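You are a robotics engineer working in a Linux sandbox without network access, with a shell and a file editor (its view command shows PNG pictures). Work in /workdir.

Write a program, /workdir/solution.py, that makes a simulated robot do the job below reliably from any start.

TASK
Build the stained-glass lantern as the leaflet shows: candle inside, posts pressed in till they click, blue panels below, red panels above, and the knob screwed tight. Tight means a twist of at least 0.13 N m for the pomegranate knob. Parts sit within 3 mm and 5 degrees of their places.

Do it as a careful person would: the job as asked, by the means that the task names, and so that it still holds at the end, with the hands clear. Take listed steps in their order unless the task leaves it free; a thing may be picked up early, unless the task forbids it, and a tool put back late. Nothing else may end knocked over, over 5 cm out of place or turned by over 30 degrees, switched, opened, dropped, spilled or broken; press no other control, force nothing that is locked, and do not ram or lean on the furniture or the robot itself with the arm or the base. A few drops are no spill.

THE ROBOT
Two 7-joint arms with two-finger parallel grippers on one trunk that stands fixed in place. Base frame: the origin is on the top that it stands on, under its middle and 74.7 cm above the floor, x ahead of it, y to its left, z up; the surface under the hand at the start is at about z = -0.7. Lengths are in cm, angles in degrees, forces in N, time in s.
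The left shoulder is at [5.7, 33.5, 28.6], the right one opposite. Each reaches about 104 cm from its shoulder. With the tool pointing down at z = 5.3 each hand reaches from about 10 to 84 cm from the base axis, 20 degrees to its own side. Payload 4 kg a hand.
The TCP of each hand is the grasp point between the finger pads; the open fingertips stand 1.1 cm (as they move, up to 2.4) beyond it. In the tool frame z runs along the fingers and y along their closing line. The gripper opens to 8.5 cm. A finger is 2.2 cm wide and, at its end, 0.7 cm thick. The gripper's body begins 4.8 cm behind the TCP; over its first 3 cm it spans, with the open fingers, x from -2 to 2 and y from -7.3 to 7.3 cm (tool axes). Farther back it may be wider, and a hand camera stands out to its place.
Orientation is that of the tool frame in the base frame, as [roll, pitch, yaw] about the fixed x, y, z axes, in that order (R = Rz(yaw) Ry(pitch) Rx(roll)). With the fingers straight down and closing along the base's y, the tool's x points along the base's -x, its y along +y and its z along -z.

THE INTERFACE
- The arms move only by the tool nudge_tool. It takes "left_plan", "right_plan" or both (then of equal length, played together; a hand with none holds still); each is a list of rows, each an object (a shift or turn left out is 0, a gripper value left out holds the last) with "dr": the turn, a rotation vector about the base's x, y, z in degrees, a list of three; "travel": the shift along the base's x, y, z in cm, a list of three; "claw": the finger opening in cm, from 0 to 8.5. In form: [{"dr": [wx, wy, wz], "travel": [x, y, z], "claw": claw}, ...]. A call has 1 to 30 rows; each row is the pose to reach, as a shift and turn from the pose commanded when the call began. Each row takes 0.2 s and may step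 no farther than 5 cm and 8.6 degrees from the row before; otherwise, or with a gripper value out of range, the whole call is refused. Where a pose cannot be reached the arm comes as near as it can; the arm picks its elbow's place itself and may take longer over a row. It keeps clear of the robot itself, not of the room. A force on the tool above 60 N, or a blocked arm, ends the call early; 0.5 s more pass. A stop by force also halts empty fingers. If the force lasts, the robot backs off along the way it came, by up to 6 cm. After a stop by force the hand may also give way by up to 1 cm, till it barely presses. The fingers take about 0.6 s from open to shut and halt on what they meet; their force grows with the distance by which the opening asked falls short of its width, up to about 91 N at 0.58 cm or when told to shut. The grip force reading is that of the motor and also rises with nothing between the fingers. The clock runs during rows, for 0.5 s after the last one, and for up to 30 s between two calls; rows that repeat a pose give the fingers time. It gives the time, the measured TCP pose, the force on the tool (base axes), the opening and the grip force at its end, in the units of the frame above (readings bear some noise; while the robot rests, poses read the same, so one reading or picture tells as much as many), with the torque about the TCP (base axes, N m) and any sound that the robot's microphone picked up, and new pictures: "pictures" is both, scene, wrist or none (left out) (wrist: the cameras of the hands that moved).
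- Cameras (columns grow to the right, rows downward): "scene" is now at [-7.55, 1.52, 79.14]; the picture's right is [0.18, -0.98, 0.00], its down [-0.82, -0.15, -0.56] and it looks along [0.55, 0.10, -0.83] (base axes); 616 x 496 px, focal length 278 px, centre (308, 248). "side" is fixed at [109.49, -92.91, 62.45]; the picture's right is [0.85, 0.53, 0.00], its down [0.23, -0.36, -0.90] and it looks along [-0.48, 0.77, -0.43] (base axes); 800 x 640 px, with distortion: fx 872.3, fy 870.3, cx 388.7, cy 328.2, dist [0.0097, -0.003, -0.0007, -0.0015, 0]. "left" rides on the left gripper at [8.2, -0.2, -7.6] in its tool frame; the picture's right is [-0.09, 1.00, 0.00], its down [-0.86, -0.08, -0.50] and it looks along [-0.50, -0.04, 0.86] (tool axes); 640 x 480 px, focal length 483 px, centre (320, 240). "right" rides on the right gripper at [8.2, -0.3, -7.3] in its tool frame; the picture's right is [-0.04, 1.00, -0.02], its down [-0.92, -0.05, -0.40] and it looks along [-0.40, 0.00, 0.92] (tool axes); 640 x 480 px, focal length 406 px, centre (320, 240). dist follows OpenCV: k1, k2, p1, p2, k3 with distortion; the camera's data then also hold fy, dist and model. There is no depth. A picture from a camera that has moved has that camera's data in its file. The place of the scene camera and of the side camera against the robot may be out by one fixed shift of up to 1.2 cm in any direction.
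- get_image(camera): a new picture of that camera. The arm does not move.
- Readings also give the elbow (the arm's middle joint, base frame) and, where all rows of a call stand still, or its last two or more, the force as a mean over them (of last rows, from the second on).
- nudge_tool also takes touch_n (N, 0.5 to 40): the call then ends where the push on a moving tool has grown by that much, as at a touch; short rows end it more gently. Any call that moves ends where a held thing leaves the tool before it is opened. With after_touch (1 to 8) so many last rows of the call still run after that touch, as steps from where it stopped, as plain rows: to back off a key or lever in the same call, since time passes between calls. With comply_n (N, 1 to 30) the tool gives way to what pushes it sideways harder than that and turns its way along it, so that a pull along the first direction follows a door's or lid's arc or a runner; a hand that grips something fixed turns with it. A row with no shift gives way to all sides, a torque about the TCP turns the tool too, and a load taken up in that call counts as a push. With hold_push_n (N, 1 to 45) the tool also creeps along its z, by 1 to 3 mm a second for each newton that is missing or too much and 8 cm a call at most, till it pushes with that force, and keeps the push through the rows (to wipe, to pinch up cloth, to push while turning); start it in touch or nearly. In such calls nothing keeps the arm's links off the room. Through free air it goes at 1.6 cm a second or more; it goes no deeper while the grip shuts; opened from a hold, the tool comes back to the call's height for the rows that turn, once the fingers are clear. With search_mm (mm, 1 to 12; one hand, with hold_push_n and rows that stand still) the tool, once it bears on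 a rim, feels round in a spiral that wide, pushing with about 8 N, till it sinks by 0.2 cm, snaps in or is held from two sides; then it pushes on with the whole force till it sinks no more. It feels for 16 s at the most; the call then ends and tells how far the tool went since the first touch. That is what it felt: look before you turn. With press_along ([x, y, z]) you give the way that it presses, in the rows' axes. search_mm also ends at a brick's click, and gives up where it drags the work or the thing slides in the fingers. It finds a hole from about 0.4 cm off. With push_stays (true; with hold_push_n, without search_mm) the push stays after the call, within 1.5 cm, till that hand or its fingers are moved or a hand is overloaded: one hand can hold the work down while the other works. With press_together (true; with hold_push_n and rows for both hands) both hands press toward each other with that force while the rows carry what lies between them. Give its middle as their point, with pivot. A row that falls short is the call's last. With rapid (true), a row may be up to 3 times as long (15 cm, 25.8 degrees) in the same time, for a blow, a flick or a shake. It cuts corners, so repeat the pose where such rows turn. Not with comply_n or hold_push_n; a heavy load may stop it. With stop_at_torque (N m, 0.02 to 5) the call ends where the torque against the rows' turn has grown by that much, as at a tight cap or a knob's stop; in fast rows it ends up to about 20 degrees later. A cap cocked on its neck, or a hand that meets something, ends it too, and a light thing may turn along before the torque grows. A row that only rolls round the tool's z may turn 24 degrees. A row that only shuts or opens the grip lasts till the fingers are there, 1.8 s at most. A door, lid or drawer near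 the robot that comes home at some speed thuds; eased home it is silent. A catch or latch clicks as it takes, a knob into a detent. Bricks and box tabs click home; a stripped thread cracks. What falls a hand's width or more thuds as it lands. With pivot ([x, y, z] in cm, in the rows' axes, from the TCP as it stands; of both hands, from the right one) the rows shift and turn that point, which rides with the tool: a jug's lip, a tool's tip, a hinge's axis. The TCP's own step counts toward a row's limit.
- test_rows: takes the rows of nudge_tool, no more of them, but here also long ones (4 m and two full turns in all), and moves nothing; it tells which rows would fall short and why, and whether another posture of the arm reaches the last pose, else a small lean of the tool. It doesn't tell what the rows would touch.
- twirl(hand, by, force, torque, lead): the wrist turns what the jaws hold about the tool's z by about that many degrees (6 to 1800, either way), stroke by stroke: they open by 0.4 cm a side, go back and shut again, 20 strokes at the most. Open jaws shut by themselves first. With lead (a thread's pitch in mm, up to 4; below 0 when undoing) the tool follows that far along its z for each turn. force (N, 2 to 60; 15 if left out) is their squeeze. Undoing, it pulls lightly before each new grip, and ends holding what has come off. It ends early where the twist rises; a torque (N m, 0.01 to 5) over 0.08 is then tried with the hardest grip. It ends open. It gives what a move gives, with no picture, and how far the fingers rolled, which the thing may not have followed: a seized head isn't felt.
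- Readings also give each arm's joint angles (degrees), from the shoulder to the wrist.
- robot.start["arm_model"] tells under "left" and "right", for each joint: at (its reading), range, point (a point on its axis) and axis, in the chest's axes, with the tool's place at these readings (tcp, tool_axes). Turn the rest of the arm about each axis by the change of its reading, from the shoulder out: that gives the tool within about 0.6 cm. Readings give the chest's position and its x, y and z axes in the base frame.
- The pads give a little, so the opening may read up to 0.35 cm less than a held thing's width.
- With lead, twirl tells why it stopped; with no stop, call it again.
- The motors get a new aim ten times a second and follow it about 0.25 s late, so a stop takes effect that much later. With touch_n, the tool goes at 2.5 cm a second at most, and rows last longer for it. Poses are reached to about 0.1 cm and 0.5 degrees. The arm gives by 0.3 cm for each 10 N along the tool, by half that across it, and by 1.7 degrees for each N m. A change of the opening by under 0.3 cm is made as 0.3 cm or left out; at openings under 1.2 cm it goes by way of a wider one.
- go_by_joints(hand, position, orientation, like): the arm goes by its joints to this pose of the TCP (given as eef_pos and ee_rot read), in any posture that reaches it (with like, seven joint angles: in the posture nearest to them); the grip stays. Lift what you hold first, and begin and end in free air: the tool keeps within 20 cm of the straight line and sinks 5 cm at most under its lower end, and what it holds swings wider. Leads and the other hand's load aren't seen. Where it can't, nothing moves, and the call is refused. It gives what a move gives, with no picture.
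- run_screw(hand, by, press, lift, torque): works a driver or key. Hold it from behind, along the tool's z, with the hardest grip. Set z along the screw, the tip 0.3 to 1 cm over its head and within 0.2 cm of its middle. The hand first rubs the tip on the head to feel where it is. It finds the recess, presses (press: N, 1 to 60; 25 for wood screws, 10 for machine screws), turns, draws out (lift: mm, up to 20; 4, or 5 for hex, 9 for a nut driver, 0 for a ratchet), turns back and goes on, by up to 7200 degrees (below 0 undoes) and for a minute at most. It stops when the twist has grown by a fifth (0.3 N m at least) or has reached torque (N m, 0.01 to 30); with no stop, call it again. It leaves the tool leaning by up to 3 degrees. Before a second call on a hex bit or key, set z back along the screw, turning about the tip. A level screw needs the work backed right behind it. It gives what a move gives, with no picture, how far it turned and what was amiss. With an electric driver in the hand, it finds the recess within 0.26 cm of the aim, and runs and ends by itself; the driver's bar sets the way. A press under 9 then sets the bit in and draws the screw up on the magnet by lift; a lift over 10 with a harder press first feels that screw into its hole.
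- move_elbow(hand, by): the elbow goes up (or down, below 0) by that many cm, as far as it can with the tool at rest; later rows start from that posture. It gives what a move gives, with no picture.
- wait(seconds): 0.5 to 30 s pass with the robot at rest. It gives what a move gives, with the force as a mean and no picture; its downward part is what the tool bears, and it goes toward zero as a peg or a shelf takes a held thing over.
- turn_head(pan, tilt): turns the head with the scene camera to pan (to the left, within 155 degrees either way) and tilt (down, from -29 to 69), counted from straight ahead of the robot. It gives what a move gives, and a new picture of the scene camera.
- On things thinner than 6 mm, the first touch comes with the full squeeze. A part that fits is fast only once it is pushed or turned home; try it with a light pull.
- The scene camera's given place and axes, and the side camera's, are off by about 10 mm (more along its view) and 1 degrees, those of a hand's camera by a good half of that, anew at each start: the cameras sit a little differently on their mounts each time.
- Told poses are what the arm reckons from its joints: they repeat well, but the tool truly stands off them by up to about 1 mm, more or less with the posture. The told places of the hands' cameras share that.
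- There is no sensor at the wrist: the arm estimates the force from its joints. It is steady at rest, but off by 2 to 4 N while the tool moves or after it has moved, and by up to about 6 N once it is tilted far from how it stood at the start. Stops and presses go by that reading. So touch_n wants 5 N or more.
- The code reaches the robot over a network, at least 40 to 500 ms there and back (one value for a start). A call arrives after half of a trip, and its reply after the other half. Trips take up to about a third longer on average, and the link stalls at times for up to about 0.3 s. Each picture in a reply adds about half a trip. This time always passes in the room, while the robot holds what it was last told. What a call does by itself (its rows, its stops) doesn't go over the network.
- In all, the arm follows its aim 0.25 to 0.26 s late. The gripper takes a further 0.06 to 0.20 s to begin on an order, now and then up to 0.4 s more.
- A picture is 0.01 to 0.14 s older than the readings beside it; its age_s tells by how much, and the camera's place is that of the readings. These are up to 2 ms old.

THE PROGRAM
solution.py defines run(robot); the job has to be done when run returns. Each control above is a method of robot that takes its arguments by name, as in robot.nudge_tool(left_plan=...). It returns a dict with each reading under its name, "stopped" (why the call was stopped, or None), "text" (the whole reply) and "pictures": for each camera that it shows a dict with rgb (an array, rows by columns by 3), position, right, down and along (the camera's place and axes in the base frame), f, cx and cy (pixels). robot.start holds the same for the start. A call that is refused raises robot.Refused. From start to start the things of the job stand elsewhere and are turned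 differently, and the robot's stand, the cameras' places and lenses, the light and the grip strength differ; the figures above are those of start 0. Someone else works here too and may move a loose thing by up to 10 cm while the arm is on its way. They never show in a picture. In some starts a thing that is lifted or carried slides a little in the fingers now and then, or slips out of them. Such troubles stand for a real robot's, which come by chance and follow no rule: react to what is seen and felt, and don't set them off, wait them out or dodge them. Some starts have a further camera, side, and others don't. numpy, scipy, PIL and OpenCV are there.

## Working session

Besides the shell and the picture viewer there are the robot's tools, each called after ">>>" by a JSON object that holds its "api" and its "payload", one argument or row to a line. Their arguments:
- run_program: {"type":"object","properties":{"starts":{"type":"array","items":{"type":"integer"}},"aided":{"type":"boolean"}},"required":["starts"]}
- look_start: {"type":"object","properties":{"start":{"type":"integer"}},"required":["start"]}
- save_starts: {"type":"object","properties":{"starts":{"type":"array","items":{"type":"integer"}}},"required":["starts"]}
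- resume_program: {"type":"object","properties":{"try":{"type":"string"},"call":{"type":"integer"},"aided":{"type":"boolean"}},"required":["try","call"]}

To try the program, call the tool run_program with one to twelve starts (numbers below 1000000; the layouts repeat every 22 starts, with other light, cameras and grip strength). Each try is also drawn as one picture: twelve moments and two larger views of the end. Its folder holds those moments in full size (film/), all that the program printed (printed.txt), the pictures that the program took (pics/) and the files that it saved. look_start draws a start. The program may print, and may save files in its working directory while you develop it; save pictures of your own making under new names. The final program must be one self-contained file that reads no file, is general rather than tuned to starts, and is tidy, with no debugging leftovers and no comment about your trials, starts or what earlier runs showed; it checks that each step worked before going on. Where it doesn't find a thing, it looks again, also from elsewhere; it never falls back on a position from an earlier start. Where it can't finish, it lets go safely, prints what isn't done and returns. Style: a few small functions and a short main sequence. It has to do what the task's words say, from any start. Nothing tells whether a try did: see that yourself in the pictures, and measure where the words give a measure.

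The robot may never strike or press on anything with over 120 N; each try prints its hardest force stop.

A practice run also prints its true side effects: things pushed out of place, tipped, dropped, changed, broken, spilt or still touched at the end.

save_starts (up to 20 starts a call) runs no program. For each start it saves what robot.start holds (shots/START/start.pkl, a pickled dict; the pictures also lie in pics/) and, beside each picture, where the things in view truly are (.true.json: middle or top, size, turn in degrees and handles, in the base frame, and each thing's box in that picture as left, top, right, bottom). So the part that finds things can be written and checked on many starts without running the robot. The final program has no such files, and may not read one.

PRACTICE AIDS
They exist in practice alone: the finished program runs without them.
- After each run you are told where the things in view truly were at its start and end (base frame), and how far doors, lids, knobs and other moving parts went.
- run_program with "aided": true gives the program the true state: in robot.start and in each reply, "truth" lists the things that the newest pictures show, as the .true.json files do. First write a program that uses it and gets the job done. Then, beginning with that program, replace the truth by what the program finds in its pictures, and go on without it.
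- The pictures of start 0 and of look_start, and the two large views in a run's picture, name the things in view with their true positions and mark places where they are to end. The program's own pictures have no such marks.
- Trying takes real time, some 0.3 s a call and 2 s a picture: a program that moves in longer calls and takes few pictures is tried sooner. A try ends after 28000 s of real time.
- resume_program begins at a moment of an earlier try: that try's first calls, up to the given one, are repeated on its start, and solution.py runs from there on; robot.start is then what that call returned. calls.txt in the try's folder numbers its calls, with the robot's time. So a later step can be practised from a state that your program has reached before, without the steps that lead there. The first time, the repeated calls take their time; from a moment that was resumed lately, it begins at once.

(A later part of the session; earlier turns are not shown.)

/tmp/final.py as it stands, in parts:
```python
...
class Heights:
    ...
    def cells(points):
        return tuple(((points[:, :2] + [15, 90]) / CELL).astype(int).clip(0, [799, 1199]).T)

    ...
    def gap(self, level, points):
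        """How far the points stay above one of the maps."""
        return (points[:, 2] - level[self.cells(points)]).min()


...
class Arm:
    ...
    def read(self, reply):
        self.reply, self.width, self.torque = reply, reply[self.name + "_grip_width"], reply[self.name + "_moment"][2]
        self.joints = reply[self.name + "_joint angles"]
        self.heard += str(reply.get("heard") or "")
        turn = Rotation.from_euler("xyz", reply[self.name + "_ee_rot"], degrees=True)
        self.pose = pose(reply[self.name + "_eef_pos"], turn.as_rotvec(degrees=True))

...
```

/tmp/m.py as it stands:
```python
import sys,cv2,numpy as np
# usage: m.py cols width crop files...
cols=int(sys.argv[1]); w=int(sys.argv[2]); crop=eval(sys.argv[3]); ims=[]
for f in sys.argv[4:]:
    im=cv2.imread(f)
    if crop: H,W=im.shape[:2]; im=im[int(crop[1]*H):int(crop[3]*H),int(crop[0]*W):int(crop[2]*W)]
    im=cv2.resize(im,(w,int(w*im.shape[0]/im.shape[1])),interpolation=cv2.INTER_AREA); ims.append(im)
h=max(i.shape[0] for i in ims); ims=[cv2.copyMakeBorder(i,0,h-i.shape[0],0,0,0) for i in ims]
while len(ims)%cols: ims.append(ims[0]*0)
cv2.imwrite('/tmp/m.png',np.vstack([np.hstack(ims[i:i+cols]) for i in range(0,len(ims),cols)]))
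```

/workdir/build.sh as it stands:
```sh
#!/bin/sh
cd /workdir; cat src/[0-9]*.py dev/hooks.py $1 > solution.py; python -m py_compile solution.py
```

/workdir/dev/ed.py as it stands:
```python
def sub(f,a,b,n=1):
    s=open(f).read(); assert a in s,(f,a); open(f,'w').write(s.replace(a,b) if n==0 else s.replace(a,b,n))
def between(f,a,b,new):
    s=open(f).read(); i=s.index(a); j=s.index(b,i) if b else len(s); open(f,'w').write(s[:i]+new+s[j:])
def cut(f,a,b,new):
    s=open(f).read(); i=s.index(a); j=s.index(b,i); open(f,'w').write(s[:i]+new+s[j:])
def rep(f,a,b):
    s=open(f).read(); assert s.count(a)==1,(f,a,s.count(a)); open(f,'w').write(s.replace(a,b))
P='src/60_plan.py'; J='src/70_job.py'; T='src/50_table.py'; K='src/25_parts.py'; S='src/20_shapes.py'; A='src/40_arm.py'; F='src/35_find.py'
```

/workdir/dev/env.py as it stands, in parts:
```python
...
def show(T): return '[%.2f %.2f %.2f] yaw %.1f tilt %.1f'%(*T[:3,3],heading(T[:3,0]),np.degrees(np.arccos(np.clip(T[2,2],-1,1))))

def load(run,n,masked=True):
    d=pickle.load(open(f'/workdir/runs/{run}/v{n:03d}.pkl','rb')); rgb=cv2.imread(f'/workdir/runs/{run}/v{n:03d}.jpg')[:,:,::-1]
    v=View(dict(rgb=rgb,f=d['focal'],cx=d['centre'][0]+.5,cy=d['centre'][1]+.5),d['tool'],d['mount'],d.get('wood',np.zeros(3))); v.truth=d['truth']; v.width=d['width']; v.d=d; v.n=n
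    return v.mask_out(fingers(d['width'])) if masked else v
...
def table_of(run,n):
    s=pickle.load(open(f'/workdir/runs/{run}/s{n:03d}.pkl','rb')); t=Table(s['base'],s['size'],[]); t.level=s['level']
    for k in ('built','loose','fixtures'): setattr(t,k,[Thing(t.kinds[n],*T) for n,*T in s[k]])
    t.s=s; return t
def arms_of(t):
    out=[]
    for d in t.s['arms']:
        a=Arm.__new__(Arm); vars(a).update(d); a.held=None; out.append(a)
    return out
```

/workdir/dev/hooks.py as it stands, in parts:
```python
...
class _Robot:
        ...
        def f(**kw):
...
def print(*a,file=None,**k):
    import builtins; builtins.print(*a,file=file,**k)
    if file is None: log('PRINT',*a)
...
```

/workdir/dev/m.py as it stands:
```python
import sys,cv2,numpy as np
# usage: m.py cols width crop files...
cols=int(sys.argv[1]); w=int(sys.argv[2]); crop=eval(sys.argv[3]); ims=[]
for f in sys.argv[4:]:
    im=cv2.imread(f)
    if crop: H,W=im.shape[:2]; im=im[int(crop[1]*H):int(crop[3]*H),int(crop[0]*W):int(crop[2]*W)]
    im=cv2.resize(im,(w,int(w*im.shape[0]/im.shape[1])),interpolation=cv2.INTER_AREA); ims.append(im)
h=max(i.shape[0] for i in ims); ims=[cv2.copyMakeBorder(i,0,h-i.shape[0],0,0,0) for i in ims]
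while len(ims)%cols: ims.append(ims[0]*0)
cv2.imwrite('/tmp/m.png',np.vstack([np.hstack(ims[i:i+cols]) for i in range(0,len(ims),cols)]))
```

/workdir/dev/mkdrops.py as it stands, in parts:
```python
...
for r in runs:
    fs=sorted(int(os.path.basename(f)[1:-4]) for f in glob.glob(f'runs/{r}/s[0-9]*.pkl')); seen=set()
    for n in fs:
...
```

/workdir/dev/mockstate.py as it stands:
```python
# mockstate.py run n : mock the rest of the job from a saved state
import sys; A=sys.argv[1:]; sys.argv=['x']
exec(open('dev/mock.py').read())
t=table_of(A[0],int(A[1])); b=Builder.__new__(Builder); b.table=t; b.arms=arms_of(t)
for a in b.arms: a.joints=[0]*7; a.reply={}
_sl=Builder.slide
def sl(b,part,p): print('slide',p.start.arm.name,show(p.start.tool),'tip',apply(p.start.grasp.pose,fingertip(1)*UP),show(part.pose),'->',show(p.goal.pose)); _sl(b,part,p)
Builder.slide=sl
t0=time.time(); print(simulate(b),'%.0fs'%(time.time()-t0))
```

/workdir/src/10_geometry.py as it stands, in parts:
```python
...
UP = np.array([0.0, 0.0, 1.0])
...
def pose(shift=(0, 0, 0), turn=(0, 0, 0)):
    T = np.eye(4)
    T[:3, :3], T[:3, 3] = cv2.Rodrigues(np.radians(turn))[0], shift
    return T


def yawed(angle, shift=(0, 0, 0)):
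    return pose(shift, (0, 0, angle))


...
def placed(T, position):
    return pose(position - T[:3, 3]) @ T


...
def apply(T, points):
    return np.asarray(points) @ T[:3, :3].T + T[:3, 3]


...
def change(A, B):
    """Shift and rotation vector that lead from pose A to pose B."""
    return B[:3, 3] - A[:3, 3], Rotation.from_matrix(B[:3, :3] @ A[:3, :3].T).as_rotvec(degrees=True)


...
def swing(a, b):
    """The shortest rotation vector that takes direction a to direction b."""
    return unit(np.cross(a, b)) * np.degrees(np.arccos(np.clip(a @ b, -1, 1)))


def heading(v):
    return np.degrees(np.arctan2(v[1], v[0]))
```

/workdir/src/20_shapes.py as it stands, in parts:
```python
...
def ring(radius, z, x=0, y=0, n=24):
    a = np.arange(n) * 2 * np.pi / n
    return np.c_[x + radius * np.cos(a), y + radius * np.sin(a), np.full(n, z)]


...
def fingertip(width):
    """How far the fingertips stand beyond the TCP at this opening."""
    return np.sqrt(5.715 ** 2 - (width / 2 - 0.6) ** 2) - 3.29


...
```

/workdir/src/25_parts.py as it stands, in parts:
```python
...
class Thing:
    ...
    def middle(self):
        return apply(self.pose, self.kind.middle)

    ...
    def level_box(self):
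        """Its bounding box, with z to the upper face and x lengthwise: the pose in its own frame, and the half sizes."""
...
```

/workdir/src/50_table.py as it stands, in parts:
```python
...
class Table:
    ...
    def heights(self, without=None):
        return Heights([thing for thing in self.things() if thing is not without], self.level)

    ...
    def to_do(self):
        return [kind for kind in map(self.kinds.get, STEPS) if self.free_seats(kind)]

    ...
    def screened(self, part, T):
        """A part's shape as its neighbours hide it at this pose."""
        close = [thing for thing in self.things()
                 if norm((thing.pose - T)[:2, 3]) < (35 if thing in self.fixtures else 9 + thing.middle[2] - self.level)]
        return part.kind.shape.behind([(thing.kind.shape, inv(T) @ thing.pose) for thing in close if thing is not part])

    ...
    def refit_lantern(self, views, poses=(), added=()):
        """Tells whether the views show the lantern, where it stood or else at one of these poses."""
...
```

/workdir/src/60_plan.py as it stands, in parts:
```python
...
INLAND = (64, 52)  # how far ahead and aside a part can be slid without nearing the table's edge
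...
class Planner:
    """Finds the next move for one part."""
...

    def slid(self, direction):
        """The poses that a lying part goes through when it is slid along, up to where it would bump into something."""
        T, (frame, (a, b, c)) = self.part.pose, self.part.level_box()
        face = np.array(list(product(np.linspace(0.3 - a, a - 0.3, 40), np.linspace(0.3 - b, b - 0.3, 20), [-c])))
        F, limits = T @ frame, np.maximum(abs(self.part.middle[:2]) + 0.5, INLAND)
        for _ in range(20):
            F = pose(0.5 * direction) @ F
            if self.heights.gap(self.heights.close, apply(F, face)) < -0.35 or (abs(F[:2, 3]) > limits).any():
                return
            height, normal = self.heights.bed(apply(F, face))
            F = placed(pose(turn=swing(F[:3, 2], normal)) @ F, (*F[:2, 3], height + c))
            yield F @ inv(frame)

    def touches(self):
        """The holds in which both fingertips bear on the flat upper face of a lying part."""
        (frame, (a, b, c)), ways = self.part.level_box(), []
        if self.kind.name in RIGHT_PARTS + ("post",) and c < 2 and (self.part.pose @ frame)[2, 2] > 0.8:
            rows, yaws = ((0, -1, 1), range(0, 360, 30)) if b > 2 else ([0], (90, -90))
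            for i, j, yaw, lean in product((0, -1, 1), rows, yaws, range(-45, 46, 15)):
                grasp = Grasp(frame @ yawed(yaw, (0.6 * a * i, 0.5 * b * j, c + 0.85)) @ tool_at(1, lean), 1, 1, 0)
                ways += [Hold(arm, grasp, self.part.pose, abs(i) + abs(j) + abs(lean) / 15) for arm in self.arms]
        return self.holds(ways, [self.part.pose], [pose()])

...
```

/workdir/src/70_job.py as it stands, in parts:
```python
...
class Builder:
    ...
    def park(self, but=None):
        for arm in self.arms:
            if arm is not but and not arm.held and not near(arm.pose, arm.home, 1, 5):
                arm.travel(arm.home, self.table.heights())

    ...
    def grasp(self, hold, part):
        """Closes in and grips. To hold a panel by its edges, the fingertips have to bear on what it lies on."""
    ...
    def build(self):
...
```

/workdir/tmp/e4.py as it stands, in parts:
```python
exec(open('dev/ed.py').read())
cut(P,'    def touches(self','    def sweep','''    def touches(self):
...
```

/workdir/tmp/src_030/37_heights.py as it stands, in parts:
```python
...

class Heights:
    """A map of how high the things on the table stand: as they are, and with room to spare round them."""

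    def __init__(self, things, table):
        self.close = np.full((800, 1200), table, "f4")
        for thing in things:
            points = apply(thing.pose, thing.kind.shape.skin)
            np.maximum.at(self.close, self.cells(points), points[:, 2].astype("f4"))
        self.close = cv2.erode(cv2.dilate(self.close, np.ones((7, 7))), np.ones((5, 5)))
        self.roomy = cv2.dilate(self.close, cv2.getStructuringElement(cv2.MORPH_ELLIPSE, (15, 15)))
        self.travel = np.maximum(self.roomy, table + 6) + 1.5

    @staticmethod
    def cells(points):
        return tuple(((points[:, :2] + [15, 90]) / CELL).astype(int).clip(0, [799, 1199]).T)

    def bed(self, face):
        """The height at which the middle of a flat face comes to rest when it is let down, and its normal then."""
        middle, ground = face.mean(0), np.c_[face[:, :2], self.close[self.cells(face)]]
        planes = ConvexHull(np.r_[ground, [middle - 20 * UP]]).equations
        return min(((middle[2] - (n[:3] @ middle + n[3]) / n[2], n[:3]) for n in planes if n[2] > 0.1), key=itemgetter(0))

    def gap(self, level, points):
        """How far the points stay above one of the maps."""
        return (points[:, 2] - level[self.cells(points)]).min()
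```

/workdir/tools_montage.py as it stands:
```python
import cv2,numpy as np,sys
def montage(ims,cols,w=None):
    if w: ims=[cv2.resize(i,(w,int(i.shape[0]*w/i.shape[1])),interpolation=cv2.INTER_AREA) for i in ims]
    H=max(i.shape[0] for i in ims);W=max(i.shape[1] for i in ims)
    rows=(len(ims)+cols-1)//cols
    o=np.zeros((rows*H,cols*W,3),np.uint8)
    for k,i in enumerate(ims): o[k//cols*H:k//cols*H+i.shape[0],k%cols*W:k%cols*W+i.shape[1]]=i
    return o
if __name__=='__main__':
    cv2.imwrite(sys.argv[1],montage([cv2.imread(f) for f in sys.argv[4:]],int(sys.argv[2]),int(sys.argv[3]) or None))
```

```bash
cd /workdir; cat > tmp/d1.py <<'E'
import sys; A=sys.argv[1:]
exec(open('dev/env.py').read())
t=table_of(A[0],int(A[1])); arms=arms_of(t); k=t.to_do()[0]; part=[p for p in t.loose if p.kind is k][-1]
print(show(part.pose),t.level,[(f.kind.name,show(f.pose)) for f in t.fixtures[2:]])
pl=Planner(arms,t,part); st=pl.touches(); print('touches',len(st),[(h.arm.name,apply(h.grasp.pose,fingertip(1)*UP).round(1),show(h.tool)) for h in st[:4]])
fr,(a,b,c)=part.level_box(); along=heading((part.pose@fr)[:3,0])
face=np.array(list(product(np.linspace(0.3 - a, a - 0.3, 40), np.linspace(0.3 - b, b - 0.3, 20), [-c])))
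print('gap0',pl.heights.gap(pl.heights.close,apply(part.pose@fr,face)))
print([(round(heading(d)),len(list(pl.slid(d)))) for d in apply(yawed(along), ring(1, 0, n=16))])
H=pl.heights
for x in (-a,0,a):
    p=apply(part.pose@fr,[(x,y,-c) for y in np.arange(-b-1.2,b+1.3,.15 if b<2 else .45)]); print((H.close[H.cells(p)]-t.level).round(1))
E
python tmp/d1.py 030_start111 634; python tmp/d1.py 030_start118 321
```

```text
[36.50 -34.75 0.10] yaw 87.0 tilt 0.0 -0.4888742356623247 [('leaflet', '[29.40 -20.42 -0.69] yaw -2.7 tilt 0.0'), ('post board', '[54.50 13.94 -0.49] yaw -0.4 tilt 0.0'), ('panel board', '[52.52 -42.61 -0.49] yaw -2.9 tilt 0.0')]
touches 6 [('right', array([0. , 0.1, 1. ]), '[36.98 -34.77 3.48] yaw -3.0 tilt 165.0'), ('right', array([-2.7,  0.1,  1. ]), '[36.84 -37.45 3.48] yaw -3.0 tilt 165.0'), ('right', array([0. , 0.3, 1.2]), '[37.43 -34.80 3.43] yaw -3.0 tilt 150.0'), ('right', array([2.7, 0.1, 1. ]), '[37.12 -32.10 3.48] yaw -3.0 tilt 165.0')]
gap0 -0.008093067911167262
[(87, 20), (110, 1), (132, 0), (155, 0), (177, 0), (-160, 0), (-138, 0), (-115, 1), (-93, 20), (-70, 1), (-48, 0), (-25, 0), (-3, 0), (20, 0), (42, 0), (65, 1)]
[0.7 0.7 0.7 0.7 0.7 0.7 0.7 0.6 0.  0.  0.  0.  0.  0.  0.  0.  0.5 0.7 1.1 1.3 1.6 1.8 2.1 2.4 2.7]
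[0.7 0.7 0.7 0.7 0.7 0.7 0.7 0.7 0.  0.  0.  0.  0.  0.  0.  0.1 0.4 0.6 0.9 1.2 1.4 1.7 1.9 2.1 2.4]
[0.7 0.7 0.7 0.7 0.7 0.7 0.7 0.7 0.  0.  0.  0.  0.  0.  0.  0.2 0.5 0.7 1.  1.3 1.5 1.8 2.1 2.2 2.6]
[47.40 -2.59 0.72] yaw 3.7 tilt 111.4 -0.7042874182700964 [('leaflet', '[17.40 7.00 -0.90] yaw 5.6 tilt 0.0'), ('post board', '[46.75 35.02 -0.70] yaw 8.3 tilt 0.0'), ('panel board', '[50.62 -20.13 -0.70] yaw 4.0 tilt 0.0')]
touches 186 [('left', array([0. , 0.5, 0. ]), '[47.48 -3.66 3.49] yaw -86.4 tilt 158.6'), ('right', array([0. , 0.5, 0. ]), '[47.48 -3.66 3.49] yaw 61.9 tilt 158.6'), ('left', array([0. , 0.5, 0. ]), '[47.48 -3.66 3.49] yaw -118.1 tilt 158.6'), ('left', array([0. , 0.5, 0. ]), '[47.48 -3.66 3.49] yaw -54.5 tilt 158.6')]
gap0 0.061653754115379655
[(4, 1), (26, 1), (49, 0), (71, 0), (94, 0), (116, 0), (139, 0), (161, 1), (-176, 6), (-154, 0), (-131, 0), (-109, 0), (-86, 0), (-64, 0), (-41, 0), (-19, 0)]
[0.7 0.7 0.7 0.  0.  0.  0.  0.  0.  0.  0.  0.  0.  0.  0.  0.  0.  1.1 1.3 1.3 2.9]
[ 0.7  0.7  0.7  0.   0.   0.   0.   0.   0.   0.   0.   0.   0.   0.   0.   0.   1.3  1.3  2.9  2.9 17.5]
[0.7 0.7 0.7 0.  0.  0.  0.  0.  0.  0.  0.  0.  0.  0.  0.  0.  0.  0.  0.  0.  0. ]
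```

```bash
cd /workdir; cat > tmp/e5.py <<'E'
exec(open('dev/ed.py').read())
cut(P,'    def slid(self','    def touches','''    def slid(self, direction):
        """The poses that a lying part goes through when it is slid along, up to where it would bump into something."""
        frame, (a, b, c) = self.part.level_box()
        face = np.array(list(product(np.linspace(-a, a, 40), np.linspace(-b, b, 20), [-c])))
        core, limits = face * [1 - 0.4 / a, 1 - 0.4 / b, 1], np.maximum(abs(self.part.middle[:2]) + 0.5, INLAND)
        F = self.part.pose @ frame
        for _ in range(28):
            F = pose(0.5 * direction) @ F
            if self.heights.gap(self.heights.close, apply(F, core)) < -LEDGE or (abs(F[:2, 3]) > limits).any():
                return
            height, normal = self.heights.bed(apply(F, face))
            F = placed(pose(turn=swing(F[:3, 2], normal)) @ F, (*F[:2, 3], height + c))
            yield F @ inv(frame)

''')
H='src/37_heights.py'
rep(H,'class Heights:','LEDGE = 0.35  # the highest step that a sliding part rides up\n\n\nclass Heights:')
rep(H,'np.r_[ground, [middle','np.r_[ground[ground[:, 2] <= face[:, 2] + LEDGE], [middle')
E
python tmp/e5.py; export OMP_NUM_THREADS=1 OPENBLAS_NUM_THREADS=1; (for n in 634 989; do python dev/mockstate.py 030_start111 $n; done > tmp/a.txt &  for n in 321 403 497; do python dev/mockstate.py 030_start118 $n; done > tmp/b.txt; wait); cat tmp/a.txt tmp/b.txt | cut -c1-250
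```

```text
slide right [36.98 -34.77 3.48] yaw -3.0 tilt 165.0 tip [0.    0.142 1.046] [36.50 -34.75 0.10] yaw 87.0 tilt 0.0 -> [35.77 -48.73 0.10] yaw 86.8 tilt 0.0
slide right [36.25 -48.76 3.48] yaw -3.2 tilt 165.0 tip [0.    0.142 1.046] [35.77 -48.73 0.10] yaw 86.8 tilt 0.0 -> [29.64 -50.88 0.10] yaw 86.8 tilt 0.0
SLIDE(r rail [ 36. -35.]->[ 36. -49.]) SLIDE(r rail [ 36. -49.]->[ 30. -51.]) r10 r r r r l10 l10 r 44s
FAIL rail no rail is found where a hand can take it 0s
slide right [47.70 -3.29 3.71] yaw 64.8 tilt 168.7 tip [-0.071  0.702  0.123] [47.40 -2.59 0.72] yaw 3.7 tilt 111.4 -> [58.37 -1.87 -0.07] yaw 7.5 tilt 83.4
SLIDE(r blue panel [47. -3.]->[58. -2.]) rH[-3.3  1.5  0. ]>[-1.2  0.   4.5]90 r10 r l relay(r rail [ 17. -30.]->[ 46. -40.]) r r r r r l l relay(l knob [27. 42.]->[50. 40.]) l 43s
slide left [44.97 -3.72 3.49] yaw -85.8 tilt 161.0 tip [-2.628  0.541  0.   ] [47.47 -2.56 0.65] yaw 4.5 tilt 109.0 -> [59.93 -1.56 -0.09] yaw 5.9 tilt 83.7
SLIDE(l blue panel [47. -3.]->[60. -2.]) U rH[-3.3  1.5  0. ]>[-1.2  0.   4.5]90 r10 r l10 relay(r rail [ 17. -30.]->[ 46. -40.]) r r r r r l l relay(l knob [27. 42.]->[50. 40.]) l 42s
slide left [47.50 -3.48 3.33] yaw -85.9 tilt 162.8 tip [0.    0.541 0.   ] [47.43 -2.60 0.49] yaw 4.1 tilt 107.2 -> [59.90 -1.71 -0.07] yaw 5.7 tilt 83.4
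SLIDE(l blue panel [47. -3.]->[60. -2.]) U rH[-3.3  1.5  0. ]>[-1.2  0.   4.5]90 r10 r l10 relay(r rail [ 17. -30.]->[ 38. -16.]) r10 r r10 r rH[3.3 1.5 0. ]>[-1.2  0.   4. ]90 l l relay(l knob [27. 42.]->[50. 40.]) l 43s
```

```bash
cd /workdir; cat > dev/chk.py <<'E'
# replays check_seat on recorded views
import sys; A=sys.argv[1:]
exec(open('dev/env.py').read())
for r in A:
    r=os.path.basename(r); S=sorted(int(os.path.basename(f)[1:-4]) for f in glob.glob(f'runs/{r}/s[0-9]*.pkl'))
    V=sorted(int(os.path.basename(f).split('_')[0][1:]) for f in glob.glob(f'runs/{r}/o*_check_seat.jpg'))
    for a,b in zip(S,S[1:]):
        ns=[n for n in V if a<n<=b]
        if not ns: continue
        t0,t=table_of(r,a),table_of(r,b)
        if len(t.built)!=len(t0.built)+1 or b-ns[-1]>3: continue
        views=[load(r,n) for n in ns]; new=t.built.pop(); B=t.base; res=[]
        for step in (0,1):
            if step:
                _f=fit; sc=[]
                def fit(*x,**k): o=_f(*x,**k); sc.append(o[1]); return o
                t.refit_lantern(views,added=[new]); fit=_f
            seat=t.base@new.pose; T,score=fit(t.screened(new,seat),seat,views,(.03,.03,.3,.5,.5,.3)); res+=[score,apply(T-seat,new.kind.shape.points)[:,2].max()]
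        s,w=change(B,t.base); print(r,ns[0],new.kind.name.replace(' ',''),'lantern %.2f shift %.2f turn %.1f'%(max(sc),norm(s),norm(w)),'old %.2f %.2f new %.2f %.2f'%tuple(res),flush=True)
E
export OMP_NUM_THREADS=1 OPENBLAS_NUM_THREADS=1; (nohup python dev/chk.py runs/030_* runs/026_* runs/025_* > tmp/chk.txt 2>&1 &)
cat > tmp/r.py <<'E'
RESUME='/workdir/runs/030_start118/s321.pkl'
PATIENCE=3
def resumed(b):
    _td=b.table.to_do; b.table.to_do=lambda: (_td() if _td()[0].name in('blue panel','rail') else [])
    b.build(); b.park(); print('to do',[k.name for k in _td()])
E
./build.sh tmp/r.py; sed -n '319,323p' runs/030_start118/calls.txt
```

```text
319 782.5 s get_image
320 785.7 s nudge_tool
321 786.1 s get_image
322 790.8 s nudge_tool
323 791.1 s get_image
```

>>> {"api": "resume_program", "payload": {
  "try": "030_start118",
  "call": 321,
  "aided": true
}}

```text
start 118: the program ran to its end; ended at 1566 s after 327 calls; force stops 1, the hardest at 74 N; side effects: none; picture: runs/032_start118/film.png
truly, at the start (base frame, cm): lantern base middle [53.7, 5.6, 0.7], turned -96.0 degrees; lantern candle middle [30.5, 24.9, 1.8], turned 151.0 degrees; blue lattice panel middle [47.2, -26.9, 3.4], turned 94.0 degrees; red lattice panel middle [57.1, -13.1, 3.4], turned -86.0 degrees; cross rail middle [16.9, -20.8, -0.1], turned 55.0 degrees; blue lattice panel middle [63.4, -25.8, 3.4], turned -86.0 degrees; red lattice panel middle [49.6, -15.0, 3.4], turned -97.0 degrees; cross rail middle [41.5, -32.6, 0.6], turned -174.0 degrees; blue lattice panel middle [52.6, -26.6, 3.4], turned 94.0 degrees; red lattice panel middle [44.2, -13.7, 3.4], turned -74.0 degrees; cross rail middle [16.8, -30.1, -0.1], turned 13.0 degrees; blue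 lattice panel middle [56.0, -26.0, 3.4], turned 87.0 degrees; red lattice panel middle [60.5, -14.4, 3.4], turned 107.0 degrees; cross rail middle [36.2, -10.0, 0.6], turned 52.0 degrees; top frame middle [57.0, 29.6, 0.7], turned 37.0 degrees; lantern roof middle [51.0, 47.0, 3.2], turned -6.0 degrees
truly, at the end (base frame, cm): lantern base middle [54.7, 10.2, 0.7], turned -53.0 degrees; lantern candle middle [54.7, 10.2, 3.1], turned -157.0 degrees; blue lattice panel middle [51.7, 14.1, 5.6], turned 37.0 degrees; red lattice panel middle [57.2, -13.3, 3.4], turned -86.0 degrees; cross rail middle [16.9, -20.8, -0.1], turned 55.0 degrees; blue lattice panel middle [58.5, -36.8, 0.0], turned 179.0 degrees; red lattice panel middle [49.7, -15.2, 3.4], turned -97.0 degrees; cross rail middle [41.5, -32.8, 0.6], turned -174.0 degrees; blue lattice panel middle [58.7, 13.2, 5.6], turned 127.0 degrees; red lattice panel middle [44.2, -13.9, 3.4], turned -74.0 degrees; cross rail middle [16.8, -30.1, -0.1], turned 13.0 degrees; blue lattice panel middle [50.6, 7.1, 5.6], turned 127.0 degrees; red lattice panel middle [60.3, -14.9, 3.4], turned 110.0 degrees; cross rail middle [36.3, -10.2, 0.6], turned 52.0 degrees; top frame middle [57.0, 29.6, 0.7], turned 37.0 degrees; lantern roof middle [51.0, 47.0, 3.2], turned -6.0 degrees
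Looking again: the left arm could not get to [58.  3.  8.]
Looking again: the blue panel is not where it was
Looking again: the lantern is not where it was
Looking again: the blue panel is not where it was
to do ['blue panel', 'rail', 'red panel', 'frame', 'roof', 'knob']
calls 648 wall 1733
```

```bash
cd /workdir; R=runs/032_start118; ls runs | tail -3; sed -E 's/review \[[0-9, ]+\]/review/' $R/log.txt | cut -c1-260 | head -24; grep -E "stock|plan|TROUBLE in adv|review" runs/030_start118/log.txt | sed -E 's/review \[[0-9, ]+\]/review/' | head -4 | cut -c1-200; python dev/m.py 3 640 None $(ls $R/film/* | head -4) $(ls $R/v*.jpg | head -2)
```

```text
030_start118
030_start124
032_start118
321  717 ADVANCE blue panel [13  1 46 89  0 90 43] [ 49  32 -18  90  10  60  15]
325  730   fit inspect 0.64 d[ 0.08 -0.09 -0.01] r[-1.3 -0.2  1.1] [0.64 0.64 0.63]
325  732   plan left blue panel SLIDE grasp [0.00 2.97 0.00] y180.0 t90.0 open 1.0 from [47.47 -2.54 0.69] y3.2 t70.0 to [52.46 -2.26 0.23] y4.5 t88.3
328  741     l  {'touch_n': 6} [47.5, -3.58, 3.87] F [2.0, 1.0, 0.0] M 0.4 w 0.95 0.2 
329  744     l  {'touch_n': 6} [47.56, -3.69, 2.9] F [0.2, 1.9, 2.7] M 0.25 w 0.95 0.2 stopped in row 9: touch
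329  744    left [ 0.06 -0.13  0.13] of 1.0
330  753     l  {'hold_push_n': 6, 'press_along': [0, 0, -1]} [52.48, -3.4, 2.88] F [-2.2, -1.0, 6.0] M 0.21 w 0.95 0.6 
331  756 ADVANCE blue panel [48 64  6 46  8 85 40] [-19   2  13  88   0  91  42]
336  778   fit inspect 0.62 d[-0.12  0.14  0.08] r[14.1  0.5  8.1] [0.62 0.55 0.54]
336  783   plan left blue panel SLIDE grasp [0.00 2.97 0.00] y0.0 t90.0 open 1.0 from [52.37 -2.36 0.43] y3.7 t74.3 to [61.79 2.28 -0.46] y5.6 t90.0
339  799     l  {'touch_n': 6} [52.38, -3.17, 3.56] F [0.6, -0.5, -0.5] M 0.2 w 0.95 0.1 
340  802     l  {'touch_n': 6} [52.5, -3.22, 2.84] F [0.3, 0.4, 1.0] M 0.31 w 0.95 0.0 stopped in row 9: touch
340  802    left [ 0.09 -0.06  0.26] of 1.0
341  811     l  {'hold_push_n': 6, 'press_along': [0, 0, -1]} [59.21, -0.0, 2.43] F [-2.4, 0.1, 6.4] M 0.15 w 0.95 0.4 
342  815     l  {'hold_push_n': 6, 'press_along': [0, 0, -1]} [61.96, 1.38, 2.44] F [-0.3, 0.2, 6.9] M 0.31 w 0.95 0.0 
343  817 ADVANCE blue panel [38 69  8 34  4 87 21] [-14   1  18  88   0  90  42]
348  831   fit inspect 0.70 d[0.02 0.04 0.16] r[-0.4 -3.4  0.1] [0.7  0.69 0.69]
348  832   plan right blue panel SEAT HANDOVER grasp [3.28 1.49 0.00] y180.0 t90.0 open 7.6 from [61.83 2.12 -0.46] y-177.8 t90.0 to [41.15 2.90 5.55] y174.6 t0.0
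350  840     r  {'touch_n': 7} [58.49, 1.99, 0.7] F [-2.4, 1.1, 1.5] M 0.02 w 7.65 0.7 
351  842     r  {} [58.66, 1.96, 1.01] F [-2.7, 0.7, 5.9] M -0.03 w 6.77 17.6 
352  843     r  {} [58.67, 1.96, 1.02] F [-2.4, 0.9, 5.9] M -0.02 w 6.77 30.9 
361  870     l  {'touch_n': 7} [45.31, 3.22, 35.37] F [1.0, 1.3, 3.5] M 0.25 w 2.52 0.0 
362  872     l  {'touch_n': 7} [45.31, 3.25, 35.4] F [1.0, 1.3, 3.4] M 0.25 w 2.52 0.1 
363  874     l  {} [45.23, 3.26, 35.35] F [0.0, 1.2, 3.2] M -0.03 w 0.48 28.9 
 73  341 stock 21 5 base [53.65 5.63 -0.70] y84.5 t0.0 size 1.026
 81  376   plan left base RELAY grasp [0.00 4.15 3.84] y180.0 t0.0 open 6.8 from [53.63 5.62 -0.70] y84.4 t0.0 to [42.00 8.00 -0.70] y84.4 t0.0
 93  405   plan left candle SEAT grasp [-0.31 0.00 5.01] y180.0 t10.0 open 5.5 from [30.44 24.85 -0.70] y135.2 t0.0 to [42.00 8.00 0.60] y144.4 t0.0
114  451   plan left post SEAT grasp [0.00 0.00 15.61] y180.0 t0.0 open 3.9 from [44.86 24.47 0.03] y-171.6 t0.0 to [46.56 2.48 0.89] y174.8 t0.0
```

View /tmp/m.png

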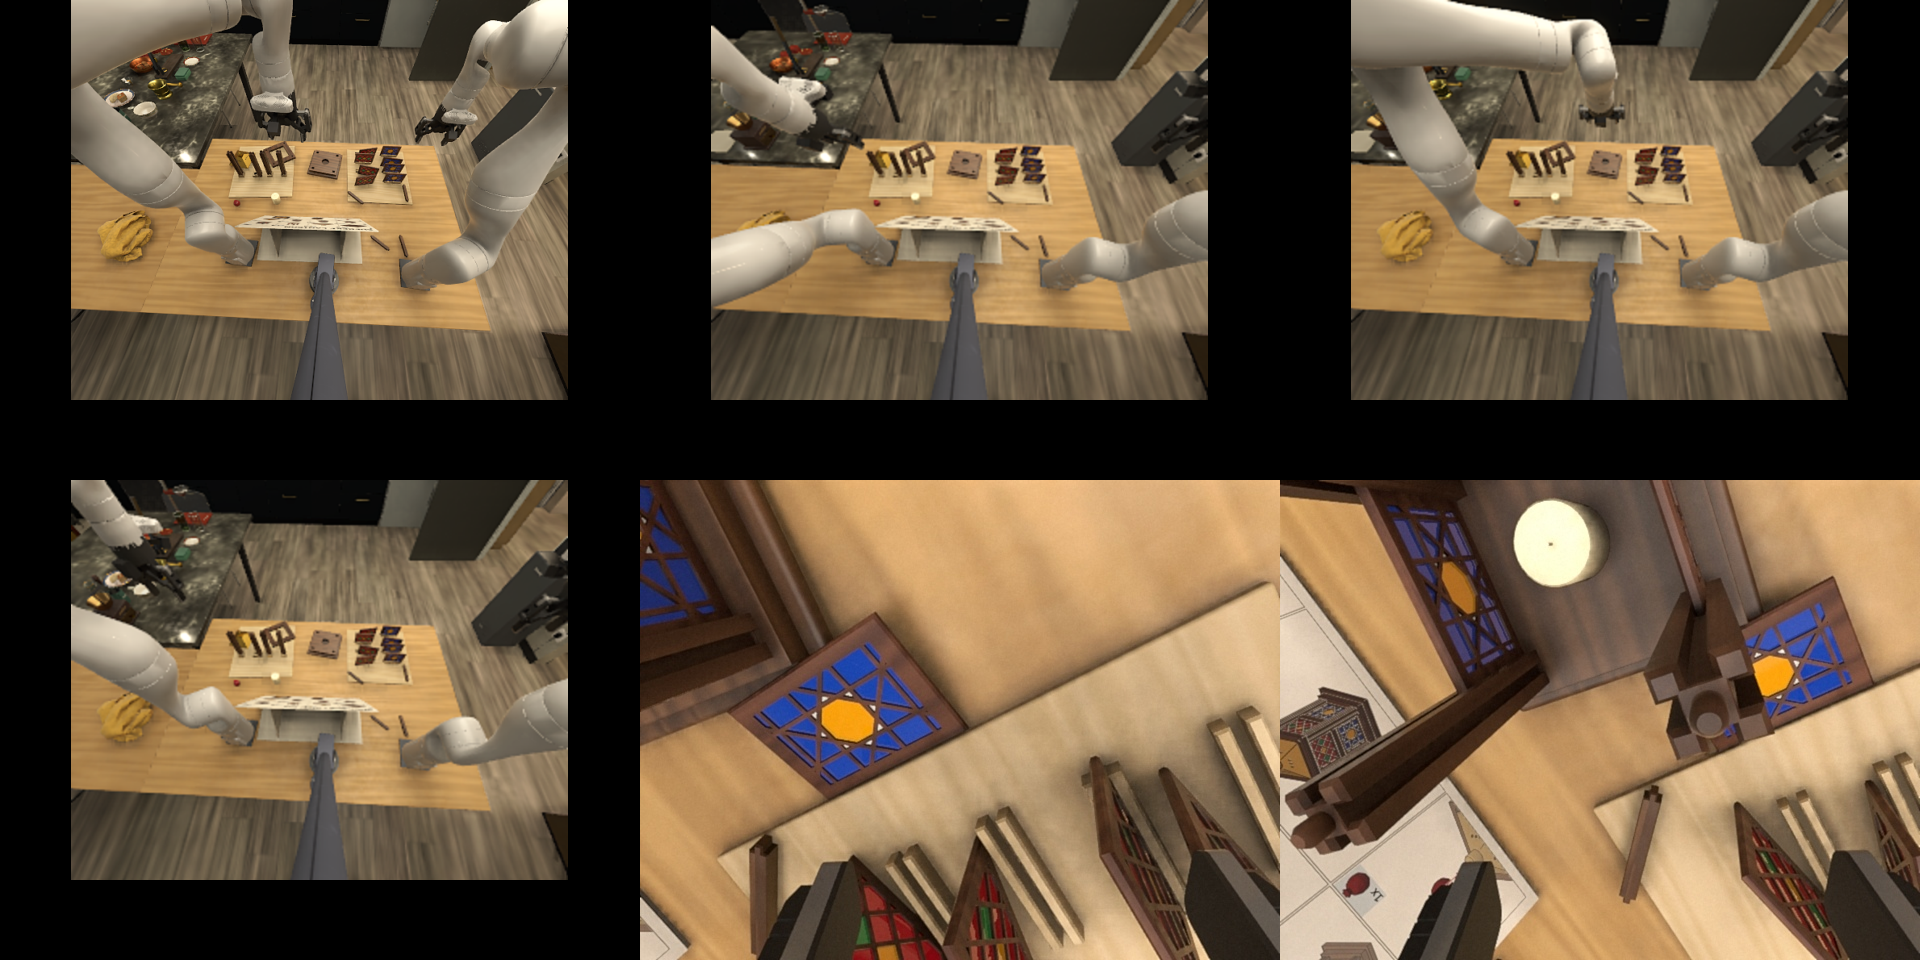

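```bash
cd /workdir; R=runs/032_start118; sed -E 's/review \[[0-9, ]+\]/review/' $R/log.txt | cut -c1-420 | sed -n 24,62p | grep -v go_by_joints | cut -c1-400; ls $R/o* | sed -n 7,16p | tr '\n' ' '
```

```text
363  874     l  {} [45.23, 3.26, 35.35] F [0.0, 1.2, 3.2] M -0.03 w 0.48 28.9 
364  875     r  {} [40.87, -1.04, 33.06] F [1.3, 3.3, -1.5] M -0.2 w 7.68 0.1 
366  879   fit hand_over 0.84 d[-0.08  0.1   0.11] r[-0.3  0.2  0.2] [0.52]
370  891      true in hand [-0.23 -0.01 -0.5 ] tilt 3
372  894      true in hand [-0.22 -0.01 -0.54] tilt 4
372  894   fit sight 0.77 d[ 0.  -0.   0.5] r[0. 0. 0.] [0.77 0.75 0.74]
372  894   fit sight 0.72 d[-0.05  0.08  0.  ] r[-0.  0.  0.] [0.72 0.72 0.72]
374  902     l  {'touch_n': 6} [42.24, 2.79, 25.15] F [1.5, 1.9, 2.7] M 0.43 w 0.48 29.4 stopped in row 7: touch
374  902    left [ 0.01  0.04 14.79] of 15.5
377  908      true in hand [-0.3  -0.02 -0.29] tilt 3
379  911      true in hand [-0.27 -0.08 -0.26] tilt 4
379  911   fit sight 0.77 d[ 0.   -0.    0.25] r[-0.  0.  0.] [0.77 0.75 0.73]
379  911   fit sight 0.73 d[-0.06 -0.07  0.  ] r[-0.   0.   0.6] [0.73 0.73 0.73]
381  919     l  {'touch_n': 6} [42.36, 2.65, 25.13] F [0.7, 1.7, 1.4] M 0.29 w 0.48 29.5 stopped in row 8: touch
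381  919    left [ 0.01 -0.04 14.77] of 15.5
384  924      true in hand [-0.22 -0.02 -0.27] tilt 3
386  927      true in hand [-0.24 -0.02 -0.32] tilt 4
386  928   fit sight 0.76 d[ 0.   -0.    0.25] r[ 0.  0. -0.] [0.75 0.74 0.72]
386  928   fit sight 0.73 d[-0.04 -0.08  0.  ] r[-0.   0.   0.5] [0.73 0.73 0.73]
388  935     l  {'touch_n': 6} [42.32, 2.61, 25.11] F [2.9, 2.0, 0.0] M 0.2 w 0.48 28.4 stopped in row 9: touch
388  935    left [-0.03 -0.04 14.75] of 15.5
391  940      true in hand [-0.26 -0.09 -0.34] tilt 4
393  943      true in hand [-0.29 -0.06 -0.31] tilt 4
393  943   fit sight 0.44 d[ 0.   -0.    0.75] r[ 0. -0. -0.] [0.44 0.43 0.41]
393  943   fit sight 0.72 d[-0.    0.01  0.  ] r[-0.  0.  0.] [0.72 0.72 0.72]
395  949     l  {'touch_n': 6} [42.47, 2.53, 26.0] F [1.6, 0.6, 1.6] M 0.29 w 0.48 29.2 stopped in row 6: touch
395  949    left [ 0.02  0.01 15.14] of 15.5
398  954      true in hand [-0.28 -0.04  0.2 ] tilt 4
400  957      true in hand [-0.24 -0.12  0.18] tilt 4
400  958   fit sight 0.47 d[-0. -0. -0.] r[ 0. -0. -0.] [0.46 0.43 0.42]
400  958   fit sight 0.73 d[ 0.01 -0.01  0.  ] r[-0.  0. -0.] [0.73 0.73 0.73]
402  964     l  {'touch_n': 6} [42.67, 2.61, 26.02] F [0.9, 0.5, 0.6] M 0.14 w 0.48 28.9 stopped in row 5: touch
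402  964    left [ 0.08 -0.03 15.41] of 15.5
405  968      true in hand [-0.26 -0.04 -0.08] tilt 4
407  971      true in hand [-0.22 -0.08 -0.08] tilt 4
407  972   fit sight 0.49 d[-0. -0. -0.] r[ 0. -0. -0.] [0.47 0.42 0.39]
407  972   fit sight 0.73 d[0.01 0.   0.  ] r[-0.  0. -0.] [0.73 0.73 0.73]
409  980     l  {'touch_n': 6} [42.49, 2.69, 25.12] F [0.3, -0.8, 1.6] M 0.24 w 0.48 29.3 stopped in row 8: touch
409  980    left [ 0.01 -0.08 14.76] of 15.5
runs/032_start118/o357_hand_over.jpg runs/032_start118/o359_hand_over.jpg runs/032_start118/o370_sight.jpg runs/032_start118/o372_sight.jpg runs/032_start118/o377_sight.jpg runs/032_start118/o379_sight.jpg runs/032_start118/o384_sight.jpg runs/032_start118/o386_sight.jpg runs/032_start118/o391_sight.jpg runs/032_start118/o393_sight.jpg 
```

```bash
cd /workdir; R=runs/032_start118; sed -E 's/review \[[0-9, ]+\]/review/' $R/log.txt | sed -n '63,$p' | grep -vE "go_by_joints|fit sight|true in hand" | cut -c1-330 | head -36; python dev/m.py 3 640 None $R/o357*.jpg $R/o372*.jpg $R/o393*.jpg
```

```text
416  995     l  {'touch_n': 6} [42.53, 2.38, 25.63] F [0.9, 1.8, 1.5] M 0.26 w 0.48 29.1 stopped in row 5: touch
416  995    left [ 0.03 -0.04 15.27] of 15.5
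423 1011     l  {'touch_n': 6} [42.78, 2.39, 25.98] F [1.3, 1.9, 0.8] M 0.27 w 0.48 28.6 stopped in row 3: touch
423 1011    left [ 0.01 -0.03 15.62] of 15.5
430 1029     l  {'touch_n': 6} [42.8, 2.66, 24.67] F [-1.6, 0.7, 3.6] M 0.17 w 0.48 28.9 stopped in row 11: touch
430 1029    left [ 0.   -0.02 14.56] of 15.5
437 1046     l  {'touch_n': 6} [42.93, 2.47, 24.85] F [2.2, 1.8, 2.1] M 0.25 w 0.48 28.6 stopped in row 7: touch
437 1046    left [-0.03 -0.   14.99] of 15.5
444 1061     l  {'touch_n': 6} [42.82, 2.3, 24.79] F [1.9, 2.2, 1.2] M 0.23 w 0.48 29.4 stopped in row 6: touch
444 1061    left [-0.   -0.04 15.18] of 15.5
451 1076     l  {'touch_n': 6} [43.11, 2.0, 24.27] F [-0.4, 1.0, 0.1] M 0.32 w 0.48 29.1 stopped in row 8: touch
451 1076    left [-0.   -0.05 14.91] of 15.5
458 1093     l  {'touch_n': 6} [43.51, 2.37, 23.87] F [1.1, 0.4, 1.7] M 0.17 w 0.48 28.6 stopped in row 8: touch
458 1093    left [ 0.   -0.07 14.76] of 15.5
463 1102   TROUBLE in sight the lantern is not where it was
464 1104     r  {} [33.94, -49.99, 39.97] F [-0.8, 2.2, -0.5] M -0.15 w 7.68 0.0 
471 1139     l  {} [59.56, 2.34, 19.1] F [-0.4, 1.6, -2.2] M 0.16 w 0.51 29.4 stops so far: 1, the hardest at 74 N / stopped in row 18: the force on the tool passed its limit at 74 N (the readings are from after the stop); the commanded pose is now the measured one
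471 1139   TROUBLE in carry_out the left arm could not get to [58.  3.  8.]
471 1139   TROUBLE in advance the left arm could not get to [58.  3.  8.]
471 1139 PRINT Looking again: the left arm could not get to [58.  3.  8.]
472 1146     l  {'touch_n': 6} [59.67, 2.4, 14.72] F [-0.7, 1.1, 1.8] M 0.25 w 0.48 29.2 stops so far: 1, the hardest at 74 N / stopped in row 11: touch
473 1149     l  {} [59.69, 2.44, 14.7] F [0.5, 1.3, 0.6] M 0.15 w 2.01 0.2 stops so far: 1, the hardest at 74 N
515 1286   review missing {} base [42.11 7.50 -0.70] y89.4 t0.0 [('blue panel', '[59.65 -5.78 1.18] y130.9 t88.2')]
515 1286 ADVANCE blue panel [-13   1  19  88  -1  90  42] [-32 -46 -48 107 -26  82 -12]
520 1323   TROUBLE in inspect the blue panel is not where it was
520 1323   fit inspect 0.29 d[ 0.07 -0.98 -0.03] r[-2.9 -3.   5.4] [0.29 0.26 0.26]
520 1323   TROUBLE in advance the blue panel is not where it was
520 1323 PRINT Looking again: the blue panel is not where it was
562 1484   review missing {} base [42.11 7.50 -0.70] y89.4 t0.0 [('blue panel', '[60.91 -4.31 0.26] y113.0 t86.4')]
562 1484 ADVANCE blue panel [-22   2  10  88   0  91  42] [ 38   0 -36 100  24  76 -76]
567 1515   fit inspect 0.73 d[ 0.03 -0.02 -0.1 ] r[-1.1  0.  -0.2] [0.73 0.73 0.73]
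567 1516   plan left blue panel SEAT HANDOVER grasp [3.28 1.49 0.00] y180.0 t90.0 open 7.6 from [60.81 -4.32 0.21] y113.0 t87.5 to [42.06 2.45 5.55] y179.4 t0.0
569 1523     l  {'touch_n': 7} [59.55, -1.17, 0.95] F [2.4, 2.5, 3.9] M 0.2 w 7.68 1.4 stops so far: 1, the hardest at 74 N
570 1525     l  {} [59.79, -1.05, 1.2] F [2.1, 3.0, 5.3] M 0.04 w 6.8 16.6 stops so far: 1, the hardest at 74 N
571 1527     l  {} [59.76, -1.08, 1.23] F [2.6, 2.4, 5.1] M 0.11 w 6.8 31.5 stops so far: 1, the hardest at 74 N
580 1555     r  {'touch_n': 7} [45.19, -3.27, 35.23] F [0.4, 1.9, -2.9] M -0.28 w 2.52 0.1 stops so far: 1, the hardest at 74 N
```

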